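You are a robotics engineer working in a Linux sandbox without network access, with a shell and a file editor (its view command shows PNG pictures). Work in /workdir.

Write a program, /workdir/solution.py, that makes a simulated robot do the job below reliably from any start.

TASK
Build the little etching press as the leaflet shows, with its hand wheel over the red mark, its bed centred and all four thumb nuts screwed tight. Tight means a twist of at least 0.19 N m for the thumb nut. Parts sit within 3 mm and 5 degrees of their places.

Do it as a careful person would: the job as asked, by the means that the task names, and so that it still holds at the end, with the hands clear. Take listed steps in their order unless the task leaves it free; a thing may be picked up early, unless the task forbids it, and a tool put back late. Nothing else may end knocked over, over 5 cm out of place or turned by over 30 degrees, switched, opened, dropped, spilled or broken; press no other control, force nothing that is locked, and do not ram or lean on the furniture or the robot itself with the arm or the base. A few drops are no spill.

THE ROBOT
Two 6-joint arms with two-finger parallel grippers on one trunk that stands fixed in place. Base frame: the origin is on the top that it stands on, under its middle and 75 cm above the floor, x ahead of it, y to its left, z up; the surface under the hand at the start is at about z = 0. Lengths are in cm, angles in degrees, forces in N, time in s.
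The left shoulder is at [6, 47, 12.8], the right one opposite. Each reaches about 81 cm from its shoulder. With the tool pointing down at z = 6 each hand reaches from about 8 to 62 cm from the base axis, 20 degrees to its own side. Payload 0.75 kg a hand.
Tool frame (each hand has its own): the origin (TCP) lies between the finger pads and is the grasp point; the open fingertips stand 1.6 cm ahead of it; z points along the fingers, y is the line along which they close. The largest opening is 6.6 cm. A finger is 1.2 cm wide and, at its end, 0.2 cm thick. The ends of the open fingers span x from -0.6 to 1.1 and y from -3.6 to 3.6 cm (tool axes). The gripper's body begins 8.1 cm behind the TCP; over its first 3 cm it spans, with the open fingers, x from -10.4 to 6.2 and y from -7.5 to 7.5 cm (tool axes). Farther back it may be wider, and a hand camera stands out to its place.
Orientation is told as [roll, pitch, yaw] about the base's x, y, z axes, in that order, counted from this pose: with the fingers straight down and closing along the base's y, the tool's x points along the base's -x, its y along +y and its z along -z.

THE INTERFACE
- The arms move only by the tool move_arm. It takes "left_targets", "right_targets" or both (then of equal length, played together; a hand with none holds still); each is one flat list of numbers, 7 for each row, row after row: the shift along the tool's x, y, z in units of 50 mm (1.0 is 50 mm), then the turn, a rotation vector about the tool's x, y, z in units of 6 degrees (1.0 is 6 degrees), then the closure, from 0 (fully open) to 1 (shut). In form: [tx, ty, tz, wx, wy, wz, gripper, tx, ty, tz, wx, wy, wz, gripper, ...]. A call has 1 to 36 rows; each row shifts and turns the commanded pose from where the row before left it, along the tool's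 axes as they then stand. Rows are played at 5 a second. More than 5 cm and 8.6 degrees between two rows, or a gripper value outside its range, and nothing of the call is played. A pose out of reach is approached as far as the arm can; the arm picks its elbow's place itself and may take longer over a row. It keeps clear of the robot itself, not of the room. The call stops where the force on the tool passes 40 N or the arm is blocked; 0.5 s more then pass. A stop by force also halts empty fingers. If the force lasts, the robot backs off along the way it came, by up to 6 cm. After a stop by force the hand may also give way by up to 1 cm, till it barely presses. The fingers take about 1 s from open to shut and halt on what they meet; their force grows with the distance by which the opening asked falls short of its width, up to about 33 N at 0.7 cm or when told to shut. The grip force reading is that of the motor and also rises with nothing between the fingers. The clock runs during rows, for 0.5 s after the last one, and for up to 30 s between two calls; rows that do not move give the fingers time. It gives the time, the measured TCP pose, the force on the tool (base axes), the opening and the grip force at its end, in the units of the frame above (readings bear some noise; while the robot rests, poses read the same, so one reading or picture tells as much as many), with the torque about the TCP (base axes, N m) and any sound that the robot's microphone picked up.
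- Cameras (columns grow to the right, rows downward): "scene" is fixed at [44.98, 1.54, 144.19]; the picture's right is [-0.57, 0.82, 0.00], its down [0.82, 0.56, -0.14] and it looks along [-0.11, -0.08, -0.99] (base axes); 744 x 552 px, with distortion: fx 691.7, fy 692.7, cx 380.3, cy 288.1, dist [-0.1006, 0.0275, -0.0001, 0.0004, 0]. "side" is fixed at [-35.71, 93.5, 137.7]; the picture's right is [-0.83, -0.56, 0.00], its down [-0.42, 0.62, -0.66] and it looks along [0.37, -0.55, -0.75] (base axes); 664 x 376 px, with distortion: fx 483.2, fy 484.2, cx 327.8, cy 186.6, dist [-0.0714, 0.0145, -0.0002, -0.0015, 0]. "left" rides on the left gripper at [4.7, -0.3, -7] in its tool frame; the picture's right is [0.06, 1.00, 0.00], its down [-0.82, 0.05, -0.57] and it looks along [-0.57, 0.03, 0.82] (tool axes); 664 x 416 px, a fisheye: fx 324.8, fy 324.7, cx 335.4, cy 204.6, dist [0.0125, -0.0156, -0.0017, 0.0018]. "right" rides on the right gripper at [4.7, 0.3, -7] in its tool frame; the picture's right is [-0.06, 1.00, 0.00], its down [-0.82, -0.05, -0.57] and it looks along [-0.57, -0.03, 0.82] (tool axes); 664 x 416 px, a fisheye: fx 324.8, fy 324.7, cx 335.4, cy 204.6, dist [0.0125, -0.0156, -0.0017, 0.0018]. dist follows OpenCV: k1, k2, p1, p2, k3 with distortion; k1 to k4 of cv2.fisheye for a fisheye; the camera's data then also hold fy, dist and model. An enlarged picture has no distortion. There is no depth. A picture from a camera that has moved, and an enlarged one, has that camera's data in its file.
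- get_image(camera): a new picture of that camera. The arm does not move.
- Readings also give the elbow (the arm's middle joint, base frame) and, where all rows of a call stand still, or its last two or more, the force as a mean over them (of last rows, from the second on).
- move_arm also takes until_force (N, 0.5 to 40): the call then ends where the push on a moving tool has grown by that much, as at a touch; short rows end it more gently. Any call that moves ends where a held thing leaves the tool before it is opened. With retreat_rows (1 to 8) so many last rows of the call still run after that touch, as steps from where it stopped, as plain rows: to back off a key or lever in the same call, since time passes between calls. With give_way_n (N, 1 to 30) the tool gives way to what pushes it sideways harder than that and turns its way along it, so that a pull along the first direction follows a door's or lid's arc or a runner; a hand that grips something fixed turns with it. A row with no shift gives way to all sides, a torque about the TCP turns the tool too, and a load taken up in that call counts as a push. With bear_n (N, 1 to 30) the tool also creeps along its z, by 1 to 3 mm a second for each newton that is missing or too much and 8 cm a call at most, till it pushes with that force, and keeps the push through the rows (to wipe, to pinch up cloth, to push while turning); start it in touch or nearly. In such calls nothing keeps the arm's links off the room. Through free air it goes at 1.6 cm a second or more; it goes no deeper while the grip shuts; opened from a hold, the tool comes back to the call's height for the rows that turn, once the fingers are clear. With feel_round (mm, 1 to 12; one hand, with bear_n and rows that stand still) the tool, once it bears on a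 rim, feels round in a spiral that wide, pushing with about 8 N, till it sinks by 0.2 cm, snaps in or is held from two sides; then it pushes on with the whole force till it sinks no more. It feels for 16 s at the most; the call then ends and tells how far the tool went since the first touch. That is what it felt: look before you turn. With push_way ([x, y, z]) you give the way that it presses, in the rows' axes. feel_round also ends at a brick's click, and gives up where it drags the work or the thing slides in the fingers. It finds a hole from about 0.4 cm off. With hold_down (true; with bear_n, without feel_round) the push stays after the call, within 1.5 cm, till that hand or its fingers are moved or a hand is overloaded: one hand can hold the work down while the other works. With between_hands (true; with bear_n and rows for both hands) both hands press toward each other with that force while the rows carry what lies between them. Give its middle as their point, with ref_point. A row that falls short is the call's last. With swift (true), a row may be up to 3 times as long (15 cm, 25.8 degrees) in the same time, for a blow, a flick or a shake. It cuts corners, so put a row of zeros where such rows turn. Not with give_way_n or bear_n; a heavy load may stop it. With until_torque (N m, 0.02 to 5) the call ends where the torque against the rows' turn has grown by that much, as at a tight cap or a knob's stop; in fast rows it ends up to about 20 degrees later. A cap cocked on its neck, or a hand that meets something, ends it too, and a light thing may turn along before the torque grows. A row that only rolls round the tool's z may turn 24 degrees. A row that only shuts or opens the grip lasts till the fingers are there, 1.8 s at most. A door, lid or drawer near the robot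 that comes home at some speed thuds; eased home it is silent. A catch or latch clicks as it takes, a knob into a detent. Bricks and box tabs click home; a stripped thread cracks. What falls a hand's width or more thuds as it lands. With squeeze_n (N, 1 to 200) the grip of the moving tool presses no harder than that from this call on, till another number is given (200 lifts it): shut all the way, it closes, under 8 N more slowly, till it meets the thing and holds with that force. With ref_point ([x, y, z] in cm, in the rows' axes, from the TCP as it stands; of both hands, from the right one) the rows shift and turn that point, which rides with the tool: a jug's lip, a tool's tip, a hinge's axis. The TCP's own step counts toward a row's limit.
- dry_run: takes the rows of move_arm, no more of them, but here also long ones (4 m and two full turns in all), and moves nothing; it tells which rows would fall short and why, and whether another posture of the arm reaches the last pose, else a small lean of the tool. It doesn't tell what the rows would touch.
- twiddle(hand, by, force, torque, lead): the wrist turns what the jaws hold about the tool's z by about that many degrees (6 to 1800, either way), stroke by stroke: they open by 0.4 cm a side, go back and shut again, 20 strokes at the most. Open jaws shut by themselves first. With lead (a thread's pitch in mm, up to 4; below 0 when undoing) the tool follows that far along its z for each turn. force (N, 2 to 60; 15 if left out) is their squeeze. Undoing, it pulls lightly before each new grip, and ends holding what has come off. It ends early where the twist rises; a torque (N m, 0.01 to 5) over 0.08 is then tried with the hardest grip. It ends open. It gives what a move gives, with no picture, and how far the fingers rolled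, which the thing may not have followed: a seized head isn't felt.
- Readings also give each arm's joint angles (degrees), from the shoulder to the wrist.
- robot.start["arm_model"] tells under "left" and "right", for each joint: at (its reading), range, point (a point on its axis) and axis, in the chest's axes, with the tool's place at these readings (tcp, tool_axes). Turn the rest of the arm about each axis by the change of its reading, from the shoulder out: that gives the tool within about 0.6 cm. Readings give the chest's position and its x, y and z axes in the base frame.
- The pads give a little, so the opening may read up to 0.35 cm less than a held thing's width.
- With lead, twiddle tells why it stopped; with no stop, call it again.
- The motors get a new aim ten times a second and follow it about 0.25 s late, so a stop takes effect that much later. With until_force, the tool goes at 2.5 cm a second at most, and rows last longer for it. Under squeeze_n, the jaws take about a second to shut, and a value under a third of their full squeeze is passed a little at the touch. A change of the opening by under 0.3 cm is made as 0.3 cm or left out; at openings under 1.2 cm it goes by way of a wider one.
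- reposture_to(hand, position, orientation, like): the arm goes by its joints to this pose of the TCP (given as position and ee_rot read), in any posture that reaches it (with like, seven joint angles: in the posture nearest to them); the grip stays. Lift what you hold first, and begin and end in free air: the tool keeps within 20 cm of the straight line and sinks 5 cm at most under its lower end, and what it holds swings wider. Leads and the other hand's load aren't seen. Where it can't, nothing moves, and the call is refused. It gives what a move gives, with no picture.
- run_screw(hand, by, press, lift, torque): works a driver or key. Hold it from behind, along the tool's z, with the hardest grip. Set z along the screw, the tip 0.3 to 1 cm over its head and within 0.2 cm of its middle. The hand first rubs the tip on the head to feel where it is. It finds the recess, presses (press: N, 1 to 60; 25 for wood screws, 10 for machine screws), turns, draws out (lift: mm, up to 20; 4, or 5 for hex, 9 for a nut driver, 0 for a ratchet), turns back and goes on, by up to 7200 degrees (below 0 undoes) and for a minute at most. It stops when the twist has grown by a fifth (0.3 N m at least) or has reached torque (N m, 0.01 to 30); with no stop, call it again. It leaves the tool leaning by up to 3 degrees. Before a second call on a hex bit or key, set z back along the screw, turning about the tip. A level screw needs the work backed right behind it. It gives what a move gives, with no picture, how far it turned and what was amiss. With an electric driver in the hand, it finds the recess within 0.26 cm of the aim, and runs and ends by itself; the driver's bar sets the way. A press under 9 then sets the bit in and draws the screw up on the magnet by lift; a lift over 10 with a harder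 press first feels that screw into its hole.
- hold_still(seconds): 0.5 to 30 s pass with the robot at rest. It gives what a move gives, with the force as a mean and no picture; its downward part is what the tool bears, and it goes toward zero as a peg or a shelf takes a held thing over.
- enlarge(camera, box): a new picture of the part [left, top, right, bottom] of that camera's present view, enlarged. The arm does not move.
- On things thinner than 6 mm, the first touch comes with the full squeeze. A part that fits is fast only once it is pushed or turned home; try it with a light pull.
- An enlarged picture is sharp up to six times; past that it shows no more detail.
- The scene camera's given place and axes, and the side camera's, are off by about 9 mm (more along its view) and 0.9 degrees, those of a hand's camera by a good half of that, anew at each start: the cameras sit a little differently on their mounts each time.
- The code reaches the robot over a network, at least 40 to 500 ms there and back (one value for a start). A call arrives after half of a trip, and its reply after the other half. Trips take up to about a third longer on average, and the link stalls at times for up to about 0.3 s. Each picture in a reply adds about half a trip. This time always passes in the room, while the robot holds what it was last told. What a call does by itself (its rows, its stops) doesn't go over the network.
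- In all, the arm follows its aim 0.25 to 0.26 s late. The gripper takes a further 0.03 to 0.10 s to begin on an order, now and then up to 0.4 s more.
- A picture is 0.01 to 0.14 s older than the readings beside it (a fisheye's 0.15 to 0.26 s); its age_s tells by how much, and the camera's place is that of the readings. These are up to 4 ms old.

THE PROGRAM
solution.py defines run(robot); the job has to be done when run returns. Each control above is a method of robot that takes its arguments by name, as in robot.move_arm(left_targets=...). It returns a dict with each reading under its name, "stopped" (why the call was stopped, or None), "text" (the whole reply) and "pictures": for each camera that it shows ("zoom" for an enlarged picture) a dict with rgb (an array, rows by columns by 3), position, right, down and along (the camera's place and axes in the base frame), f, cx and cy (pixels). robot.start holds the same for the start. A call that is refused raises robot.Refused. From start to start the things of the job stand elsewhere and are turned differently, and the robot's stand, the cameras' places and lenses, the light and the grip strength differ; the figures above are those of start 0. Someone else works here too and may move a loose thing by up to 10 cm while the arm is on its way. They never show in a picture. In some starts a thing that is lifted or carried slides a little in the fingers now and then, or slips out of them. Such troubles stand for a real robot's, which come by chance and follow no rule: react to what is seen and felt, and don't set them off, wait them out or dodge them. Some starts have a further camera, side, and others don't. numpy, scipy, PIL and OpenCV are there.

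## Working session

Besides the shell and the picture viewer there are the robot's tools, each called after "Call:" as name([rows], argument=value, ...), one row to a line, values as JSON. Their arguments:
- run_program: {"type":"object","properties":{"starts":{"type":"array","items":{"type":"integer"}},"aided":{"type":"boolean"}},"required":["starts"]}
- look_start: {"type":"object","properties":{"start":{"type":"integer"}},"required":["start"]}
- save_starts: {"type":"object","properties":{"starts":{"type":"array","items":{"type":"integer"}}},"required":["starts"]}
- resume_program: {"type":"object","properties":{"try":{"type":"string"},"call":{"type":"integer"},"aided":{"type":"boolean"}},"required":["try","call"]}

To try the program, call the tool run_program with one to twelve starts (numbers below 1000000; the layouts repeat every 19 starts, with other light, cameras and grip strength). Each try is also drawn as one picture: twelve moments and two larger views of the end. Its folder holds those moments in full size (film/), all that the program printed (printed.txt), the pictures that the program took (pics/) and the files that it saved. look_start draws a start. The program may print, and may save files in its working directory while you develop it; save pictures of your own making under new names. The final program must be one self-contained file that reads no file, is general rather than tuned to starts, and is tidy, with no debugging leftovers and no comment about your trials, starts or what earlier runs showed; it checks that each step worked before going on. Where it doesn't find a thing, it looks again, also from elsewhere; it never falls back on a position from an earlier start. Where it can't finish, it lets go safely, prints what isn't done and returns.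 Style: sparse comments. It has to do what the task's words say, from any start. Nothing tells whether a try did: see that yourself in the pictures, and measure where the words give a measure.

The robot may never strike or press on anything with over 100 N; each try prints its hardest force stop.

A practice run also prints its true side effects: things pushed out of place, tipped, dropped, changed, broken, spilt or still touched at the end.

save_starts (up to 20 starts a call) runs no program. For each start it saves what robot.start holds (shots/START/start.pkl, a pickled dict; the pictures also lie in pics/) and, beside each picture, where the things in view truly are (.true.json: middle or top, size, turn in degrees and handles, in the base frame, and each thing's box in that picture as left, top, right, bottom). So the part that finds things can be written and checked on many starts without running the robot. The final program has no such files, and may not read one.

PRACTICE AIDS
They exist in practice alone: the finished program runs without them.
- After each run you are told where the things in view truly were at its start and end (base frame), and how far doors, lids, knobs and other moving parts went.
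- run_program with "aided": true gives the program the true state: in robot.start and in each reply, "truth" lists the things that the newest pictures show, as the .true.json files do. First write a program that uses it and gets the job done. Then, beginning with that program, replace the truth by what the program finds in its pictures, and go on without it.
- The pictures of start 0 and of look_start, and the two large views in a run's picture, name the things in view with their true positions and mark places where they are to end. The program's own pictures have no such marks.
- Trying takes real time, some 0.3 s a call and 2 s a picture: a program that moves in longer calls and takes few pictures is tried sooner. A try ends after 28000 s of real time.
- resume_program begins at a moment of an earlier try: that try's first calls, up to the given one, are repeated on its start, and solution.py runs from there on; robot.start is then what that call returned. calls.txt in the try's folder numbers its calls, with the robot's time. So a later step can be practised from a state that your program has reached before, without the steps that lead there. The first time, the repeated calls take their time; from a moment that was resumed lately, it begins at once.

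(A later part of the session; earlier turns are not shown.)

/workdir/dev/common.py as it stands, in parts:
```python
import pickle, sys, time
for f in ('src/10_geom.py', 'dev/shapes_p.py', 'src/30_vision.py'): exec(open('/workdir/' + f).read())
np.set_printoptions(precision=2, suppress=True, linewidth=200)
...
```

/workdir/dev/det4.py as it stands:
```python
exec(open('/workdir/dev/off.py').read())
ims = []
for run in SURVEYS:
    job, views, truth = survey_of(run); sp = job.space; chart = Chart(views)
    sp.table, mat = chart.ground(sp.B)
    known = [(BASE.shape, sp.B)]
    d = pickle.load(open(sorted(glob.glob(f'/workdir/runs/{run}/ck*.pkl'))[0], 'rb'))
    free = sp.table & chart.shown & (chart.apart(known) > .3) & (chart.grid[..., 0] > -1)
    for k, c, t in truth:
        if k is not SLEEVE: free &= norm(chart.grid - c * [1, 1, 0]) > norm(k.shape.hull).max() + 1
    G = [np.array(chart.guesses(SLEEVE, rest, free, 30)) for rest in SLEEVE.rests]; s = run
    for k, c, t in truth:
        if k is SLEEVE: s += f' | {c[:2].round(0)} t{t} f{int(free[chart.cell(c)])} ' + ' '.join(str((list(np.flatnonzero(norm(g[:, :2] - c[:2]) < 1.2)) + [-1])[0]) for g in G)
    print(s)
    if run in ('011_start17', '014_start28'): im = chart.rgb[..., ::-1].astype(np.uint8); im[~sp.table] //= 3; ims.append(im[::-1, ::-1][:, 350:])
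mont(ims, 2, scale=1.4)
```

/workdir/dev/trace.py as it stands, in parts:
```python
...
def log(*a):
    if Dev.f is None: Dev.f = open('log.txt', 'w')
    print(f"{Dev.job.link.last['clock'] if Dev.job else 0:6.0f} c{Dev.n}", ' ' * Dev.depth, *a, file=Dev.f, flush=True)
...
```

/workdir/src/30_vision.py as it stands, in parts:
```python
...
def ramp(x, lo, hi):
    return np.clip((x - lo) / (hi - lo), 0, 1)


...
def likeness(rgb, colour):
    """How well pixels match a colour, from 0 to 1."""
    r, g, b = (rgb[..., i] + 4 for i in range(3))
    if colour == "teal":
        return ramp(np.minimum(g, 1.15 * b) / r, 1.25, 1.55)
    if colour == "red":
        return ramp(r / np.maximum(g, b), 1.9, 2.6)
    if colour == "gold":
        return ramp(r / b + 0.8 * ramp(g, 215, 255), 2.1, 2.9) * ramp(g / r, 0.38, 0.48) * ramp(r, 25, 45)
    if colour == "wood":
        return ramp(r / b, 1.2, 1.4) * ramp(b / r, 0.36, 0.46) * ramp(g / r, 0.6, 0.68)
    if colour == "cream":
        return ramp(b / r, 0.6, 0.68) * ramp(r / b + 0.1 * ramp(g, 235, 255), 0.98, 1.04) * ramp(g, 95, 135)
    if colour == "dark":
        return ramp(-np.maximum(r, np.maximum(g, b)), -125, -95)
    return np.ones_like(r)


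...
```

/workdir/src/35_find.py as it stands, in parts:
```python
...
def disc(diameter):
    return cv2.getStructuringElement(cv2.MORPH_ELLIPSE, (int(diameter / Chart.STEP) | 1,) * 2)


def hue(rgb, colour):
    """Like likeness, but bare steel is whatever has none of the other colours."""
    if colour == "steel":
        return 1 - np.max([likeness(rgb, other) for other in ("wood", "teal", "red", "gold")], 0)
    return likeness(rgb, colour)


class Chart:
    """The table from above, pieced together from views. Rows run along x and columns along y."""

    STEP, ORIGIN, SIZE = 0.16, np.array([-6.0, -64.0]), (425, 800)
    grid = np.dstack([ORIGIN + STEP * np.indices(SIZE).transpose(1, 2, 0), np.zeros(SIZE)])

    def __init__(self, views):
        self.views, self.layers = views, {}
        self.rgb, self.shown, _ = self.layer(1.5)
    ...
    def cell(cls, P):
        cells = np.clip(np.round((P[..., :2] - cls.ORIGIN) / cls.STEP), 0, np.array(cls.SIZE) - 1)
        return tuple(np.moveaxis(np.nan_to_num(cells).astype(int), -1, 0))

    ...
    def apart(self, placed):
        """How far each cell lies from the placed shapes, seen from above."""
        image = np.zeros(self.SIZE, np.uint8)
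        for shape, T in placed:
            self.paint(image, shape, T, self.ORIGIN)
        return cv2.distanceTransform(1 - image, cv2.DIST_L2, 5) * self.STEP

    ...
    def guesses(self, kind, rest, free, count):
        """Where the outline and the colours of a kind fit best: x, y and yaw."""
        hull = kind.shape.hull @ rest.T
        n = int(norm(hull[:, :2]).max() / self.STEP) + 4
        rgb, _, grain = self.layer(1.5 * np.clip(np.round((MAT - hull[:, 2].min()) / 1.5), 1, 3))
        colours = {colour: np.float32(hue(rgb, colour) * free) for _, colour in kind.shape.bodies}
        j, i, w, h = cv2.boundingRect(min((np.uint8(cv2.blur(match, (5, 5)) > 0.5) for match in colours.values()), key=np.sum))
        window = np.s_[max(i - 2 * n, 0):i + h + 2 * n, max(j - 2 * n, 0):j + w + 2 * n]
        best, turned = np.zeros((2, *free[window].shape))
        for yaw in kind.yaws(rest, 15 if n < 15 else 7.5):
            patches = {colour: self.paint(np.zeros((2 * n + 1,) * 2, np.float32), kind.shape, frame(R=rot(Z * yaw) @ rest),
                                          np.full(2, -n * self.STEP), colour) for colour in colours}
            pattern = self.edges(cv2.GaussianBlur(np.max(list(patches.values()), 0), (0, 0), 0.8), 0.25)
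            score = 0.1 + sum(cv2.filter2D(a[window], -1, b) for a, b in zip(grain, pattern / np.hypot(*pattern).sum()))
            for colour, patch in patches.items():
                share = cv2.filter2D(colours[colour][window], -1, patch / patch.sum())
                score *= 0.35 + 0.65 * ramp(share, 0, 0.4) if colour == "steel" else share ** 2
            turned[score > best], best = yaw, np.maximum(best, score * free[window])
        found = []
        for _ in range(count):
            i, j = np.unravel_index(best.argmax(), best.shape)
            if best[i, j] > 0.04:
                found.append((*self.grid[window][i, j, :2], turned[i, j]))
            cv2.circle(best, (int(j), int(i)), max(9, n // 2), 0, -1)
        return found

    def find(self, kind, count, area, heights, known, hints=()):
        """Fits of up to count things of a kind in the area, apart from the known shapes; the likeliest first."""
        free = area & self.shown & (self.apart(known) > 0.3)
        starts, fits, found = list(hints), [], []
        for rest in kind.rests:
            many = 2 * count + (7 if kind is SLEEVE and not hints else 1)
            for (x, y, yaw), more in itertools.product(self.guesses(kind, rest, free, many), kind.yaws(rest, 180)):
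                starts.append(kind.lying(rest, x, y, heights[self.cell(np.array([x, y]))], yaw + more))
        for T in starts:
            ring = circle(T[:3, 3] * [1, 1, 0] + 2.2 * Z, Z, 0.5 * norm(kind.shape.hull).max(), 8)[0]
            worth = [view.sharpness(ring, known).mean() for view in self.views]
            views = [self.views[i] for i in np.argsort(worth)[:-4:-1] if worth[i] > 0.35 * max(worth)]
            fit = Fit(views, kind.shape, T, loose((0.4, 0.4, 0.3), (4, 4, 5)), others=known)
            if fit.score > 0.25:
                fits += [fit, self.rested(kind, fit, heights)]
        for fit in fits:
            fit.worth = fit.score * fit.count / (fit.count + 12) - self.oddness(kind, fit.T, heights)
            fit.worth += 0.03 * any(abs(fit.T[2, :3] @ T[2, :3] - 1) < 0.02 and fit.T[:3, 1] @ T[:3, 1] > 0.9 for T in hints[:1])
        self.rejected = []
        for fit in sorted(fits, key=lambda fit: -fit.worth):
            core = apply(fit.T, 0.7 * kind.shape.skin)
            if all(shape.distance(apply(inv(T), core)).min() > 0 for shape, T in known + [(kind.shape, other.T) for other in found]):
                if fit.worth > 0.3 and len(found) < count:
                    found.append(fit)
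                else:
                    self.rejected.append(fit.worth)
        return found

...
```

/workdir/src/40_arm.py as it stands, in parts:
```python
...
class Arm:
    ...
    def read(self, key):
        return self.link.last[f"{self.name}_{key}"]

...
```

View /workdir/pics/m.png

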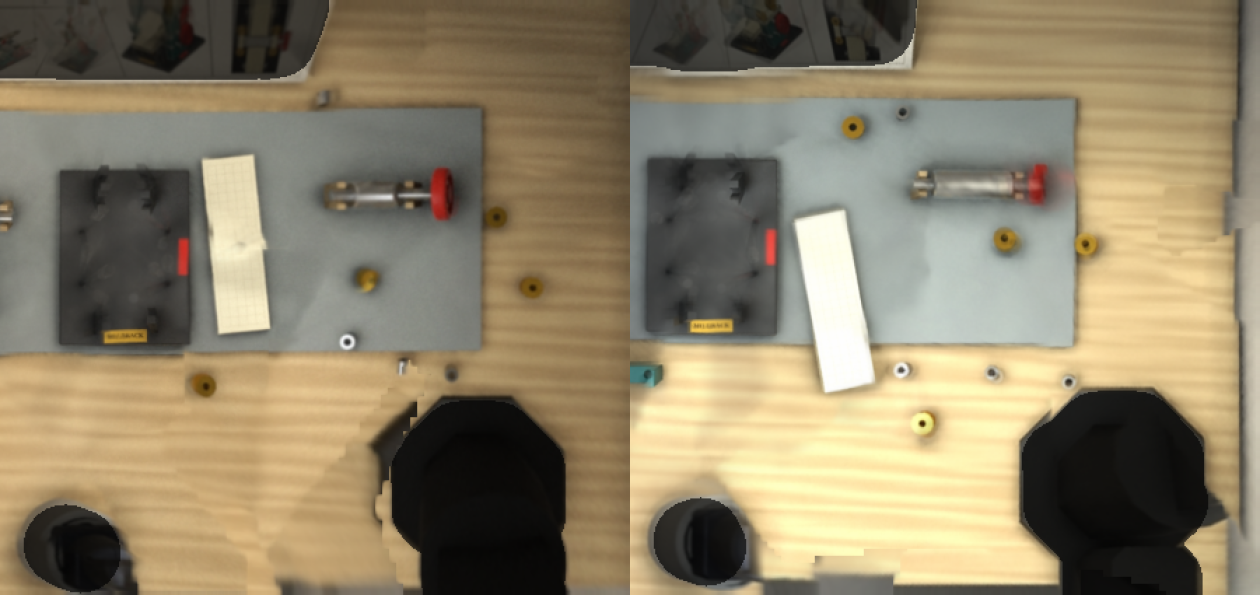

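```bash
cd /workdir && python3 - <<'EOF'
p='src/35_find.py'; s=open(p).read()
a=s.index('def hue('); b=s.index('class Chart:')
s=s[:a]+'''def match(rgb, colour):
    """Like likeness, for a chart. Bare steel mirrors what is round it, and is known by standing out in light and dark."""
    if colour != "steel":
        return likeness(rgb, colour)
    grey = np.log(rgb.sum(2) + 30)
    relief = cv2.morphologyEx(grey, cv2.MORPH_CLOSE, disc(3.4)) - cv2.morphologyEx(grey, cv2.MORPH_OPEN, disc(3.4))
    return ramp(relief, 0.1, 0.4) * (1 - 0.6 * np.max([likeness(rgb, other) for other in ("wood", "teal", "red", "gold")], 0))


'''+s[b:]
s=s.replace("hue(rgb, colour) * free","match(rgb, colour) * free").replace("cv2.blur(match, (5, 5)) > 0.5) for match in colours.values()","cv2.blur(mask, (5, 5)) > 0.3) for mask in colours.values()")
s=s.replace('score *= 0.35 + 0.65 * ramp(share, 0, 0.4) if colour == "steel" else share ** 2','score *= 0.15 + 0.85 * ramp(share, 0, 0.6) if colour == "steel" else share ** 2')
s=s.replace('''        free = area & self.shown & (self.apart(known) > 0.3)
        starts, fits, found''','''        apart = self.apart(known)
        free = area & self.shown & (apart > 0.3)
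        starts, fits, found''')
s=s.replace('''            fit.worth += 0.03''','''            fit.worth -= 0.1 * (apart[self.cell(fit.T[:3, 3])] < 0.7 and not hints)
            fit.worth += 0.03''')
open(p,'w').write(s)
p='src/30_vision.py'; s=open(p).read()
s=s.replace("0.8 * ramp(g, 215, 255)","ramp(g, 225, 255)")
open(p,'w').write(s)
EOF
python3 dev/det4.py; time python3 dev/det2.py
```

```text
011_start0 | [ 19. -24.] t0 f1 1 1 | [ 20. -12.] t0 f1 0 0 | [ 19. -53.] t0 f1 3 3 | [ 19. -40.] t0 f1 5 6
011_start3 | [46.  2.] t0 f1 1 3 | [ 48. -30.] t0 f0 -1 -1 | [  7. -32.] t0 f1 0 0 | [ 20. -32.] t90 f1 2 1
011_start13 | [ 36. -45.] t0 f1 1 1 | [ 14. -22.] t0 f1 3 3 | [ 18. -45.] t0 f1 0 0 | [ 14. -37.] t0 f1 2 2
011_start17 | [ 23. -32.] t0 f1 0 0 | [ 51. -29.] t90 f1 5 6 | [ 19. -44.] t0 f1 1 1 | [ 20. -38.] t90 f1 14 19
014_start20 | [ 49. -40.] t0 f0 -1 -1 | [18. -9.] t0 f1 0 0 | [ 25. -40.] t0 f1 1 2 | [ 18. -42.] t0 f1 2 1
014_start25 | [ 28. -21.] t0 f0 -1 -1 | [ 46. -28.] t0 f0 -1 -1 | [ 26. -42.] t0 f1 3 3 | [  7. -35.] t0 f1 0 0
014_start27 | [19. -9.] t0 f1 0 0 | [ 19. -16.] t0 f1 2 1 | [ 24. -46.] t0 f1 3 2 | [ 18. -50.] t0 f1 1 3
014_start28 | [ 49. -23.] t0 f1 1 1 | [ 20. -23.] t0 f0 5 7 | [ 19. -42.] t0 f1 2 3 | [ 19. -33.] t0 f1 0 0
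014_start30 | [29.  3.] t0 f1 4 4 | [ 48. -22.] t0 f1 2 2 | [ 23. -50.] t0 f1 1 1 | [ 18. -47.] t0 f1 0 0
014_start34 | [ 41. -31.] t0 f0 -1 -1 | [40. -9.] t0 f1 3 2 | [ 19. -50.] t0 f1 0 1 | [ 13. -35.] t0 f1 1 0
011_start0 25s top 0.54 | bed 0.52(0.19) | bea 0.56 0.45 0.40 0.39 | bri 0.51 0.50(0.11) | thi 0.60 0.58 | thu 0.69 0.59 0.56 0.50 | low 0.41(0.19) | sle 0.56 0.54 0.49 0.45(0.32)
011_start3 24s top 0.54 | bed 0.67(0.21) | bea 0.56 0.54 0.51 0.44 | bri 0.67 0.66(0.51) | thi 0.69 0.65 | thu 0.60 0.59 0.55 0.52 | low 0.45(0.18) | sle 0.66 0.49 0.49 0.40!0.6@[ 21. -33.   1.]t1(0.33)
011_start13 25s top 0.51 | bed 0.67(0.13) | bea 0.69 0.59 0.56 0.53 | bri 0.69 0.68(0.28) | thi 0.59 0.59 | thu 0.62 0.58 0.51 0.44 | low 0.45 | sle 0.61 0.51 0.48 0.47(0.28)
011_start17 25s top 0.40 | bed 0.72(0.21) | bea 0.65 0.62 0.61 0.52 | bri 0.77 0.66(0.21) | thi 0.71 0.68 | thu 0.69 0.54 0.54 0.51 | low 0.62(0.31) | sle 0.55 0.54!0.3@[ 19. -44.   1.]t90 0.37!0.6@[ 51. -29.   1.]t1 0.32!8.9@[ 11. -36.   1.]t0(0.31)
014_start20 24s top 0.42 | bed 0.65 | bea 0.52 0.52 0.52 0.48 | bri 0.66 0.57(0.33) | thi 0.57 0.57 | thu 0.51 0.49 0.48 0.46 | low 0.48(0.28) | sle 0.63 0.52 0.51 0.50!0.7@[ 18. -42.   0.]t0(0.36)
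014_start25 23s top 0.50 | bed 0.66(0.16) | bea 0.55 0.53 0.53 0.50 | bri 0.66 0.60(0.30) | thi 0.71 0.64 | thu 0.66 0.65 0.58 0.56 | low 0.47 | sle 0.55 0.52 0.51 0.51(0.31)
014_start27 24s top 0.45 | bed 0.61 | bea 0.69 0.67 0.65 0.58 | bri 0.75 0.65(0.34) | thi 0.73 0.63 | thu 0.54 0.52 0.49 0.42 | low 0.57(0.23) | sle 0.55 0.52 0.51 0.43(0.34)
014_start28 24s top 0.47 | bed 0.55(0.21) | bea 0.47 0.46 0.40 0.36!0.7@[28. 12.  2.]t171 | bri 0.62 0.50(0.16) | thi 0.43!0.7@[37. 32.  3.]t1 0.36 | thu 0.56 0.41 0.35 0.34 | low 0.47 | sle 0.53 0.51!0.7@[ 18. -42.   1.]t2 0.47 0.42(0.31)
014_start30 25s top 0.44 | bed 0.52(0.24) | bea 0.71 0.60 0.53 0.52 | bri 0.76 0.68(0.32) | thi 0.65 0.64 | thu 0.68 0.60 0.55 0.54 | low 0.48 | sle 0.51 0.51 0.50 0.48(0.43)
014_start34 25s top 0.59 | bed 0.65 | bea 0.74 0.63 0.63 0.39 | bri 0.71 0.61(0.25) | thi 0.73 0.72 | thu 0.69 0.63 0.55 0.51 | low 0.57 | sle 0.63 0.55 0.50 0.44(0.36)
real	2m5.498s
user	4m6.535s
sys	0m0.467s
```

```bash
cd /workdir && wc -l src/*.py dev/*.py && cat src/10_geom.py src/20_shapes.py
```

```text
   198 src/10_geom.py
   183 src/20_shapes.py
   241 src/30_vision.py
   167 src/35_find.py
   240 src/40_arm.py
   244 src/50_plan.py
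   392 src/60_job.py
    39 dev/ba0.py
     7 dev/build.py
    20 dev/cal1.py
    51 dev/cal2.py
    21 dev/cal3.py
    11 dev/cal4.py
    51 dev/common.py
    19 dev/det1.py
    26 dev/det2.py
    24 dev/det3.py
    16 dev/det4.py
    17 dev/dry1.py
    20 dev/dry2.py
    12 dev/fine1.py
    16 dev/fing1.py
    37 dev/fing2.py
    22 dev/fr1.py
    26 dev/fr2.py
    22 dev/fr3.py
    12 dev/geo1.py
    27 dev/geo2.py
    16 dev/hand1.py
    21 dev/kin.py
    82 dev/lib0.py
    12 dev/mont.py
    20 dev/mos1.py
    19 dev/nut1.py
    61 dev/off.py
     2 dev/only3.py
     2 dev/onlynut.py
    79 dev/p_cal.py
    17 dev/p_dry.py
    20 dev/p_fine.py
    48 dev/p_fric.py
    44 dev/p_screw.py
    34 dev/plan1.py
    14 dev/plot.py
    16 dev/rol1.py
     9 dev/rol2.py
    43 dev/rol3.py
    14 dev/rol4.py
    21 dev/rol5.py
    20 dev/room.py
    17 dev/sb1.py
    65 dev/shapes_p.py
     2 dev/survey_only.py
   119 dev/trace.py
    12 dev/zm.py
  2990 total
"""Builds the little etching press. Lengths are in cm and angles in degrees; poses are 4 x 4 matrices."""
import functools
import itertools

import cv2
import numpy as np
from scipy.optimize import least_squares
from scipy.spatial import ConvexHull
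from scipy.spatial.transform import Rotation

X, Y, Z = np.eye(3)
DOWN = np.diag([-1.0, 1.0, -1.0])
RNG = np.random.default_rng(0)
cv2.setNumThreads(1)


# ---------------------------------------------------------------- geometry

def rot(v):
    return cv2.Rodrigues(np.radians(np.array(v, float)))[0]


def rotvec(R):
    return np.degrees(Rotation.from_matrix(R[:3, :3]).as_rotvec())


def frame(p=(0, 0, 0), R=None):
    T = np.eye(4)
    T[:3, 3] = p
    if R is not None:
        T[:3, :3] = R
    return T


def inv(T):
    return frame(-T[:3, :3].T @ T[:3, 3], T[:3, :3].T)


def apply(T, P):
    return np.asarray(P, float) @ T[:3, :3].T + T[:3, 3]


def norm(v):
    v = np.asarray(v, float)
    return np.sqrt(np.einsum("...i,...i", v, v))


def unit(v):
    v = np.asarray(v, float)
    return v / (norm(v)[..., None] + 1e-12)


def angle(a, b):
    return np.degrees(np.arccos(np.clip(unit(a) @ unit(b), -1, 1)))


def heading(v):
    return np.degrees(np.arctan2(v[1], v[0]))


def twist(d, pivot):
    """The motion that turns by d[3:] about pivot and shifts by d[:3]."""
    R = rot(d[3:])
    return frame(pivot - R @ pivot + d[:3], R)


def gap(A, B):
    """The shift and turn that take pose B to pose A."""
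    return np.r_[A[:3, 3] - B[:3, 3], rotvec(A[:3, :3] @ B[:3, :3].T)]


def shifted(T, d):
    return frame(T[:3, 3] + d, T[:3, :3])


def swing(a, b):
    """The least rotation that takes direction a to direction b."""
    n = np.cross(unit(a), unit(b))
    return rot(unit(n) * angle(a, b)) if norm(n) > 1e-9 else np.eye(3)


def between(A, B, step, turn):
    """Poses on the straight way from A to B, without A."""
    d = gap(B, A)
    n = max(1, int(np.ceil(max(norm(d[:3]) / step, norm(d[3:]) / turn))))
    return [frame(A[:3, 3] + d[:3] * i / n, rot(d[3:] * i / n) @ A[:3, :3]) for i in range(1, n + 1)]


def across(axis):
    a = unit(np.cross(axis, X if abs(axis[0]) < 0.9 else Y))
    return a, np.cross(axis, a)


def circle(centre, axis, r, n):
    a, b = across(unit(axis))
    t = np.arange(n)[:, None] * 2 * np.pi / n
    return centre + r * (a * np.cos(t) + b * np.sin(t)), b * np.cos(t) - a * np.sin(t)


def corners(lo, hi):
    return np.array(list(itertools.product(*zip(lo, hi))), float)


class Shape:
    """A thing's visible edges (sharp ones and outlines of round bodies) and the convex solids that it fills."""

    def __init__(self, spacing=0.25, spin=0):
        self.spacing, self.spin = spacing, spin    # spin: how far its turn about z is always in doubt
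        self.edges = np.zeros((0, 8))    # point, tangent, radius of the round body, colour
        self.solids, self.bodies = [], []    # planes with bounding balls; corners with colours
        self.hull, self.skin = np.zeros((2, 0, 3))

    def add(self, P, T, r, colour):
        rows = np.c_[P, np.broadcast_to(T, P.shape), np.full(len(P), r), np.full(len(P), COLOURS.index(colour))]
        self.edges = np.r_[self.edges, rows]

    def line(self, a, b, colour, r=0.0, spacing=None):
        a, b = np.array(a, float), np.array(b, float)
        n = max(2, int(round(norm(b - a) / (spacing or self.spacing) + 0.13)))
        P = a + (b - a) * (np.arange(n)[:, None] + 0.8) / (n + 0.6)
        for side in ((r, -r) if r else (0,)):
            self.add(P, unit(b - a), side, colour)

    def lines(self, points, colour, **more):
            self.line(a, b, colour, **more)

    def ring(self, centre, axis, r, colour, n=20):
        self.add(*circle(np.array(centre, float), axis, r, n), 0, colour)

    def solid(self, points, colour=None):
        hull, centre = ConvexHull(points), np.mean(points, 0)
        _, first = np.unique(hull.equations.round(5), axis=0, return_index=True)
        self.solids.append((hull.equations[first], centre, norm(points - centre).max()))
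        self.bodies.append((points, colour))
        self.hull = np.r_[self.hull, points]
        pairs = {pair for face in hull.simplices for pair in itertools.combinations(sorted(face), 2)}
        skin = np.concatenate([points] + [np.linspace(points[a], points[b], 2 + int(norm(points[a] - points[b]) / 0.4)) for a, b in pairs])
        self.skin = np.r_[self.skin, skin[np.unique(np.round(skin / 0.3), axis=0, return_index=True)[1]]]

    def box(self, lo, hi, colour=None):
        P = corners(lo, hi)
        self.solid(P, colour)
        for a, b in itertools.combinations(P, 2):
            if colour and np.count_nonzero(a != b) == 1:
                self.line(a, b, colour)
        return self

    def drum(self, a, b, r, colour=None, bevel=0.0, ends=(0, 1), n=20, spacing=None):
        a, b = np.array(a, float), np.array(b, float)
        axis = unit(b - a)
        self.solid(np.r_[circle(a + axis * bevel, axis, r, 12)[0], circle(b - axis * bevel, axis, r, 12)[0]], colour)
        if colour:
            self.line(a + axis * bevel, b - axis * bevel, colour, r, spacing)
            for end in ends:
                self.ring((a, b)[end], axis, r - bevel, colour, n)
        return self

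    def include(self, other, T=np.eye(4)):
        E = other.edges.copy()
        E[:, :3], E[:, 3:6] = apply(T, E[:, :3]), E[:, 3:6] @ T[:3, :3].T
        self.edges = np.r_[self.edges, E]
        self.solids += [(planes @ inv(T), apply(T, centre), size) for planes, centre, size in other.solids]
        self.bodies += [(apply(T, points), colour) for points, colour in other.bodies]
        self.hull, self.skin = np.r_[self.hull, apply(T, other.hull)], np.r_[self.skin, apply(T, other.skin)]
        return self

    def outline(self, eye):
        """Edge points, tangents and colours as seen from eye."""
        P, T, r = self.edges[:, :3], self.edges[:, 3:6], self.edges[:, 6:7]
        sight = eye - P
        sight = sight - T * np.sum(sight * T, 1, keepdims=True)
        lean = np.clip(np.abs(r) / (norm(sight)[:, None] + 1e-9), 0, 1)
        sight = unit(sight)
        return P + r * np.sqrt(1 - lean ** 2) * np.cross(T, sight) + np.abs(r) * lean * sight, T, self.edges[:, 7].astype(int)

    def hides(self, eye, P, margin=-0.04):
        hidden = np.zeros(len(P), bool)
        ray = P - eye
        length = norm(ray)
        for planes, centre, size in self.solids:
            ahead, far = ray @ (centre - eye) / length, norm(centre - eye)
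            near = np.flatnonzero((far ** 2 - ahead ** 2 < (size + 0.1) ** 2) & (length > far - size) & ~hidden)
            if len(near):
                rate = planes[:, :3] @ ray[near].T + 1e-12
                t = (margin - planes[:, :3] @ eye - planes[:, 3])[:, None] / rate
                hidden[near] = np.where(rate < 0, t, 0).max(0, initial=0) < np.where(rate > 0, t, 1).min(0, initial=1)
        return hidden

    def distance(self, P, cap=2.0):
        """About how far each point lies outside the solids."""
        d = np.full(len(P), cap)
        for planes, centre, size in self.solids:
            near = np.flatnonzero(norm(P - centre) < size + cap)
            if len(near):
                d[near] = np.minimum(d[near], (planes[:, :3] @ P[near].T + planes[:, 3:]).max(0))
        return d


# ---------------------------------------------------------------- the kit and the gripper

COLOURS = ("steel", "teal", "red", "gold", "cream", "dark", "wood")
MAT, PLATE = 0.8, 2.0    # heights over the table
POST_TOP, NUT_SEAT = 10.38, 9.25
TIP, OPEN = 1.6, 6.6
PAD = 0.35    # the middle of the pads along the tool's x


def base_shape():
    s = Shape(0.4)
    s.box((-9.93, -7.43, -1.2), (9.93, 7.43, -0.03))
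    x, y, r = 9.78, 7.28, 0.19
    s.lines([(x, y, -r), (-x, y, -r), (-x, -y, -r), (x, -y, -r), (x, y, -r)], "dark", r=r, spacing=0.6)
    for a, b in itertools.product((-1, 1), repeat=2):
        foot = np.array([3 * a, 5 * b, 0])
        s.drum(foot, foot + Z * (POST_TOP - 0.1), 0.393)
        s.line(foot + Z * 0.3, foot + Z * (POST_TOP - 0.2), "steel", 0.393)
        s.ring(foot + Z * POST_TOP, Z, 0.3, "steel", 12)
        x, top, floor = 7.5 * a, 4.02, 2.72
        s.box((x - 1.2, 3 * b, 0), (x + 1.2, 3.8 * b, floor))
        for k in (-1, 1):
            s.box((x + 0.335 * k, 3 * b, 0), (x + 1.2 * k, 3.8 * b, top))
            s.line((x + 1.2 * k, 3 * b, top), (x + 1.2 * k, 3.8 * b, top), "dark")
            for y in (3 * b, 3.8 * b):
                s.lines([(x + 1.2 * k, y, 0), (x + 1.2 * k, y, top), (x + 0.535 * k, y, top)], "dark")
                s.lines([(x, y, floor), (x + 0.335 * k, y, floor), (x + 0.335 * k, y, top - 0.2)], "dark")
    for colour, x0, x1, y0, y1 in (("red", -2.015, 2.015, -7.305, -6.275), ("gold", -9.7, -8.285, -2.505, 2.505)):
        s.lines([(x, y, 0.02) for x, y in ((x0, y0), (x1, y0), (x1, y1), (x0, y1), (x0, y0))], colour, spacing=0.2)
    return s


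def block_shape():
    s = Shape()
    s.solid(corners((-4.2, -0.9, -1.5), (4.2, 0.9, 0.2)), "teal")
    for a in (-1, 1):
        s.solid(corners((0.65 * a, -0.9, -1.5), (4.2 * a, 0.9, 1.5)), "teal")
        s.line((0.66 * a, -0.88, 1.35), (0.66 * a, 0.88, 1.35), "teal")
        for z in (-1.485, 1.485):
            s.line((4.185 * a, -0.88, z), (4.185 * a, 0.88, z), "teal")
            s.ring((3 * a, 0, z), Z, 0.49, "teal")
        for y in (-0.885, 0.885):
            s.lines([(0, y, -1.485), (4.185 * a, y, -1.485), (4.185 * a, y, 1.485), (0.85 * a, y, 1.485)], "teal")
            s.line((0.65 * a, y, 0.5), (0.65 * a, y, 1.3), "teal")
            s.line((0, y, 0.2), (0.35 * a, y, 0.2), "teal")
    return s


def bar_shape():
    s = Shape()
    s.box((-4.2, -0.9, -0.5), (4.2, 0.9, 0.5), "cream")
    for a, b in itertools.product((-1, 1), repeat=2):
        s.ring((3 * a, 0, 0.5 * b), Z, 0.48, "cream")
    return s


def bed_shape():
    s = Shape(0.4)
    s.box((-10, -2.9, -0.6), (10, 2.9, 0.6), "cream")
    return s


def sleeve_shape():
    s = Shape(0.15)
    s.drum(-0.7 * Z, 0.7 * Z, 0.8, "steel", n=28)
    for z in (-0.7, 0.7):
        s.ring(z * Z, Z, 0.45, "steel")
    return s


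def nut_shape():
    s = Shape(0.15, spin=10)
    s.solid(np.r_[circle(-0.15 * Z, Z, 1.25, 12)[0], circle(0.85 * Z, Z, 1.25, 12)[0]], "gold")
    s.drum(-0.85 * Z, -0.15 * Z, 0.8, "gold", ends=(0,))
    for rim, hole in ((-0.15, -0.85), (0.85, 0.85)):
        s.lines(circle(rim * Z, Z, 1.25, 12)[0][np.arange(13) % 12], "gold")
        s.ring(hole * Z, Z, 0.43, "gold")
    return s


def roller_shape(r, half, axle, end, colour, wheel=False):
    s = Shape()
    s.drum(-half * Y, half * Y, r, colour, 0.2)
    s.drum(half * Y, end * Y, axle, "steel", ends=(1,), n=12)
    s.drum(-half * Y, -(7.9 if wheel else end) * Y, axle, "steel", ends=() if wheel else (1,), n=12)
    if wheel:
        s.drum(-7.9 * Y, -9.2 * Y, 2.8, "red", 0.15, n=36)
    return s


def cradle_shape(gap, y, height):
    s = Shape(0.14)
    for a, b in itertools.product((-1, 1), repeat=2):
        y0, y1 = (y - 0.4) * b, (y + 0.4) * b
        s.solid(corners((gap * a, y0, -height), (1.4 * a, y1, 0.3)), "wood")
        s.lines([((gap + 0.2) * a, y0, 0.3), (1.4 * a, y0, 0.3), (1.4 * a, y1, 0.3), ((gap + 0.2) * a, y1, 0.3)], "wood")
    return s


@functools.lru_cache(None)
def finger_shape(opening):
    s = Shape()
    sections = ((TIP, -0.2, 0.9, 0, 0.2), (-4, -2, 2.2, 0.45, 2.4), (-5, -2.4, 2.8, 0.5, 2.5), (-7.7, -2, 2.4, 0.4, 2.6))
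    for k in (-1, 1):
        s.solid(np.array([(x, k * (opening / 2 + y), z) for z, x0, x1, y0, y1 in sections for x in (x0, x1) for y in (y0, y1)]))
    return s


@functools.lru_cache(None)
def hand_shape(opening):
    s = Shape().include(finger_shape(opening))
    s.box((-2.1, -7.6, -10.4), (2.5, 7.6, -7.6))
    s.box((4, -1.3, -9.3), (6.4, 1.3, -6.7))
    s.box((-10.6, -2.4, -15.3), (-3, 2.4, -10))
    s.box((-3.4, -3.4, -23), (3.4, 3.4, -9.3))
    return s


class Kind:
    """A sort of part: how it can lie, which turns leave it the same, and how the fingers can take it."""

    def __init__(self, name, count, shape, rests, turns, grips=(), cradle=None):
        self.name, self.count, self.shape, self.cradle = name, count, shape, cradle
        self.cradled = cradle and Kind(name, count, Shape().include(shape).include(cradle), [O], turns)
        self.rests = [rot(v) for v in rests]
        self.turns = np.array([frame(R=R) for R in turns])
        self.grasps, self.widths = [], []
        for (axis, width, point, depth), lean, flip in itertools.product(grips, range(0, 360, 9), (1, -1)):
            z = rot(axis * lean) @ (X if axis[2] else Z)
            x = np.cross(flip * axis, z)
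            self.grasps.append(frame(point + z * (depth - TIP) - x * PAD, np.c_[x, flip * axis, z]))
            self.widths.append(width)

    def lying(self, rest, x, y, floor, yaw):
        return frame((x, y, floor - (self.shape.hull @ rest[2]).min()), rot(Z * yaw) @ rest)

    def yaws(self, rest, step):
        """The turns on the table that give different poses."""
        same = [heading(R[:, 0]) % 360 for R in rest @ self.turns[:, :3, :3] @ rest.T if R[2, 2] > 0.999]
        return np.arange(0, min([a for a in same if a > 1] + [360]) - 1, step)


O = np.zeros(3)
HALF = [rot(Z * a) for a in (0, 180)]
ROUND = [rot(Z * a) for a in range(0, 360, 15)]
BASE = Kind("base", 1, base_shape(), [O], HALF[:1])
MARK = Kind("red mark", 1, Shape().box((-2, -0.5, 0), (2, 0.5, 0.1), "red"), [O], HALF)
BLOCK = Kind("bearing block", 4, block_shape(), [O, 90 * X, 90 * Y, 180 * X], HALF,
             [(Y, 1.8, O, 0.8), (Z, 3.0, 1.75 * X, 0.6), (Z, 3.0, -1.75 * X, 0.6)])
BAR = Kind("bridge bar", 2, bar_shape(), [O, 90 * X, 90 * Y], HALF + [R @ rot(180 * X) for R in HALF],
           [(Y, 1.8, O, 0.38), (Y, 1.8, 1.6 * X, 0.38), (Y, 1.8, -1.6 * X, 0.38), (Z, 1.0, O, 0.6)])
BED = Kind("bed", 1, bed_shape(), [O], HALF, [(Y, 5.8, O, 0.3)])
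SLEEVE = Kind("sleeve", 4, sleeve_shape(), [O, 90 * Y], ROUND + [R @ rot(180 * Y) for R in ROUND], [(Y, 1.55, O, 0.55)])
NUT = Kind("thumb nut", 4, nut_shape(), [O, 90 * Y, 180 * Y], ROUND, [(Y, 2.4, 0.3 * Z, 0.8)])
LOWER = Kind("lower roller", 1, roller_shape(1.5, 4, 0.6, 6, "steel"), [O], HALF, [(X, 3.0, O, 0.7)], cradle_shape(0.65, 5, 1.8))
THIN = Kind("thin roller", 2, roller_shape(0.79, 2.85, 0.3, 3.87, "gold"), [O], HALF, [(X, 1.6, O, 0.55)], cradle_shape(0.35, 3.4, 1.2))
TOP = Kind("top roller", 1, roller_shape(1.5, 4, 0.6, 6, "steel", True), [-6 * X], HALF[:1], [(X, 3.0, -Y, 0.8)], cradle_shape(0.65, 5, 3.1))
KINDS = (TOP, BED, BLOCK, BAR, THIN, NUT, LOWER, SLEEVE)


class Thing:
    """A part, where it was last seen."""

    def __init__(self, kind, T, cradled=False):
        self.kind, self.shape, self.T, self.cradled, self.seated = kind, kind.shape, T, cradled, False


class Seat:
    """A part's place in the base's frame, and how far above it the part first meets the press."""

    def __init__(self, kind, x, y, z, entry=None, play=0.05):
        self.kind, self.T, self.threaded, self.play, self.thing = kind, frame((x, y, z)), entry is None, play, None
        over_posts = POST_TOP - z - kind.shape.hull[:, 2].min()
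        self.entry, self.lift = over_posts if entry is None else entry, over_posts + 1.4


def leaflet():
    posts = list(itertools.product((-3, 3), (-5, 5)))
    return ([Seat(BLOCK, 0, y, 1.5) for y in (-5, 5)] + [Seat(LOWER, 0, 0, 2.3, 2.2, 0.03)]
            + [Seat(THIN, x, 0, 3.0, 1.8) for x in (-7.5, 7.5)] + [Seat(SLEEVE, x, y, 3.7) for x, y in posts]
            + [Seat(BED, 0, 0, 4.4, 0.25, (0.3, 0.06, 0.05))] + [Seat(BLOCK, 0, y, 5.9) for y in (-5, 5)] + [Seat(TOP, 0, 0, 6.7, 2.2, 0.03)]
            + [Seat(BAR, 0, y, 7.9) for y in (-5, 5)] + [Seat(NUT, x, y, NUT_SEAT + 0.9, play=(0.05, 0.05, 0.2)) for x, y in posts])
```

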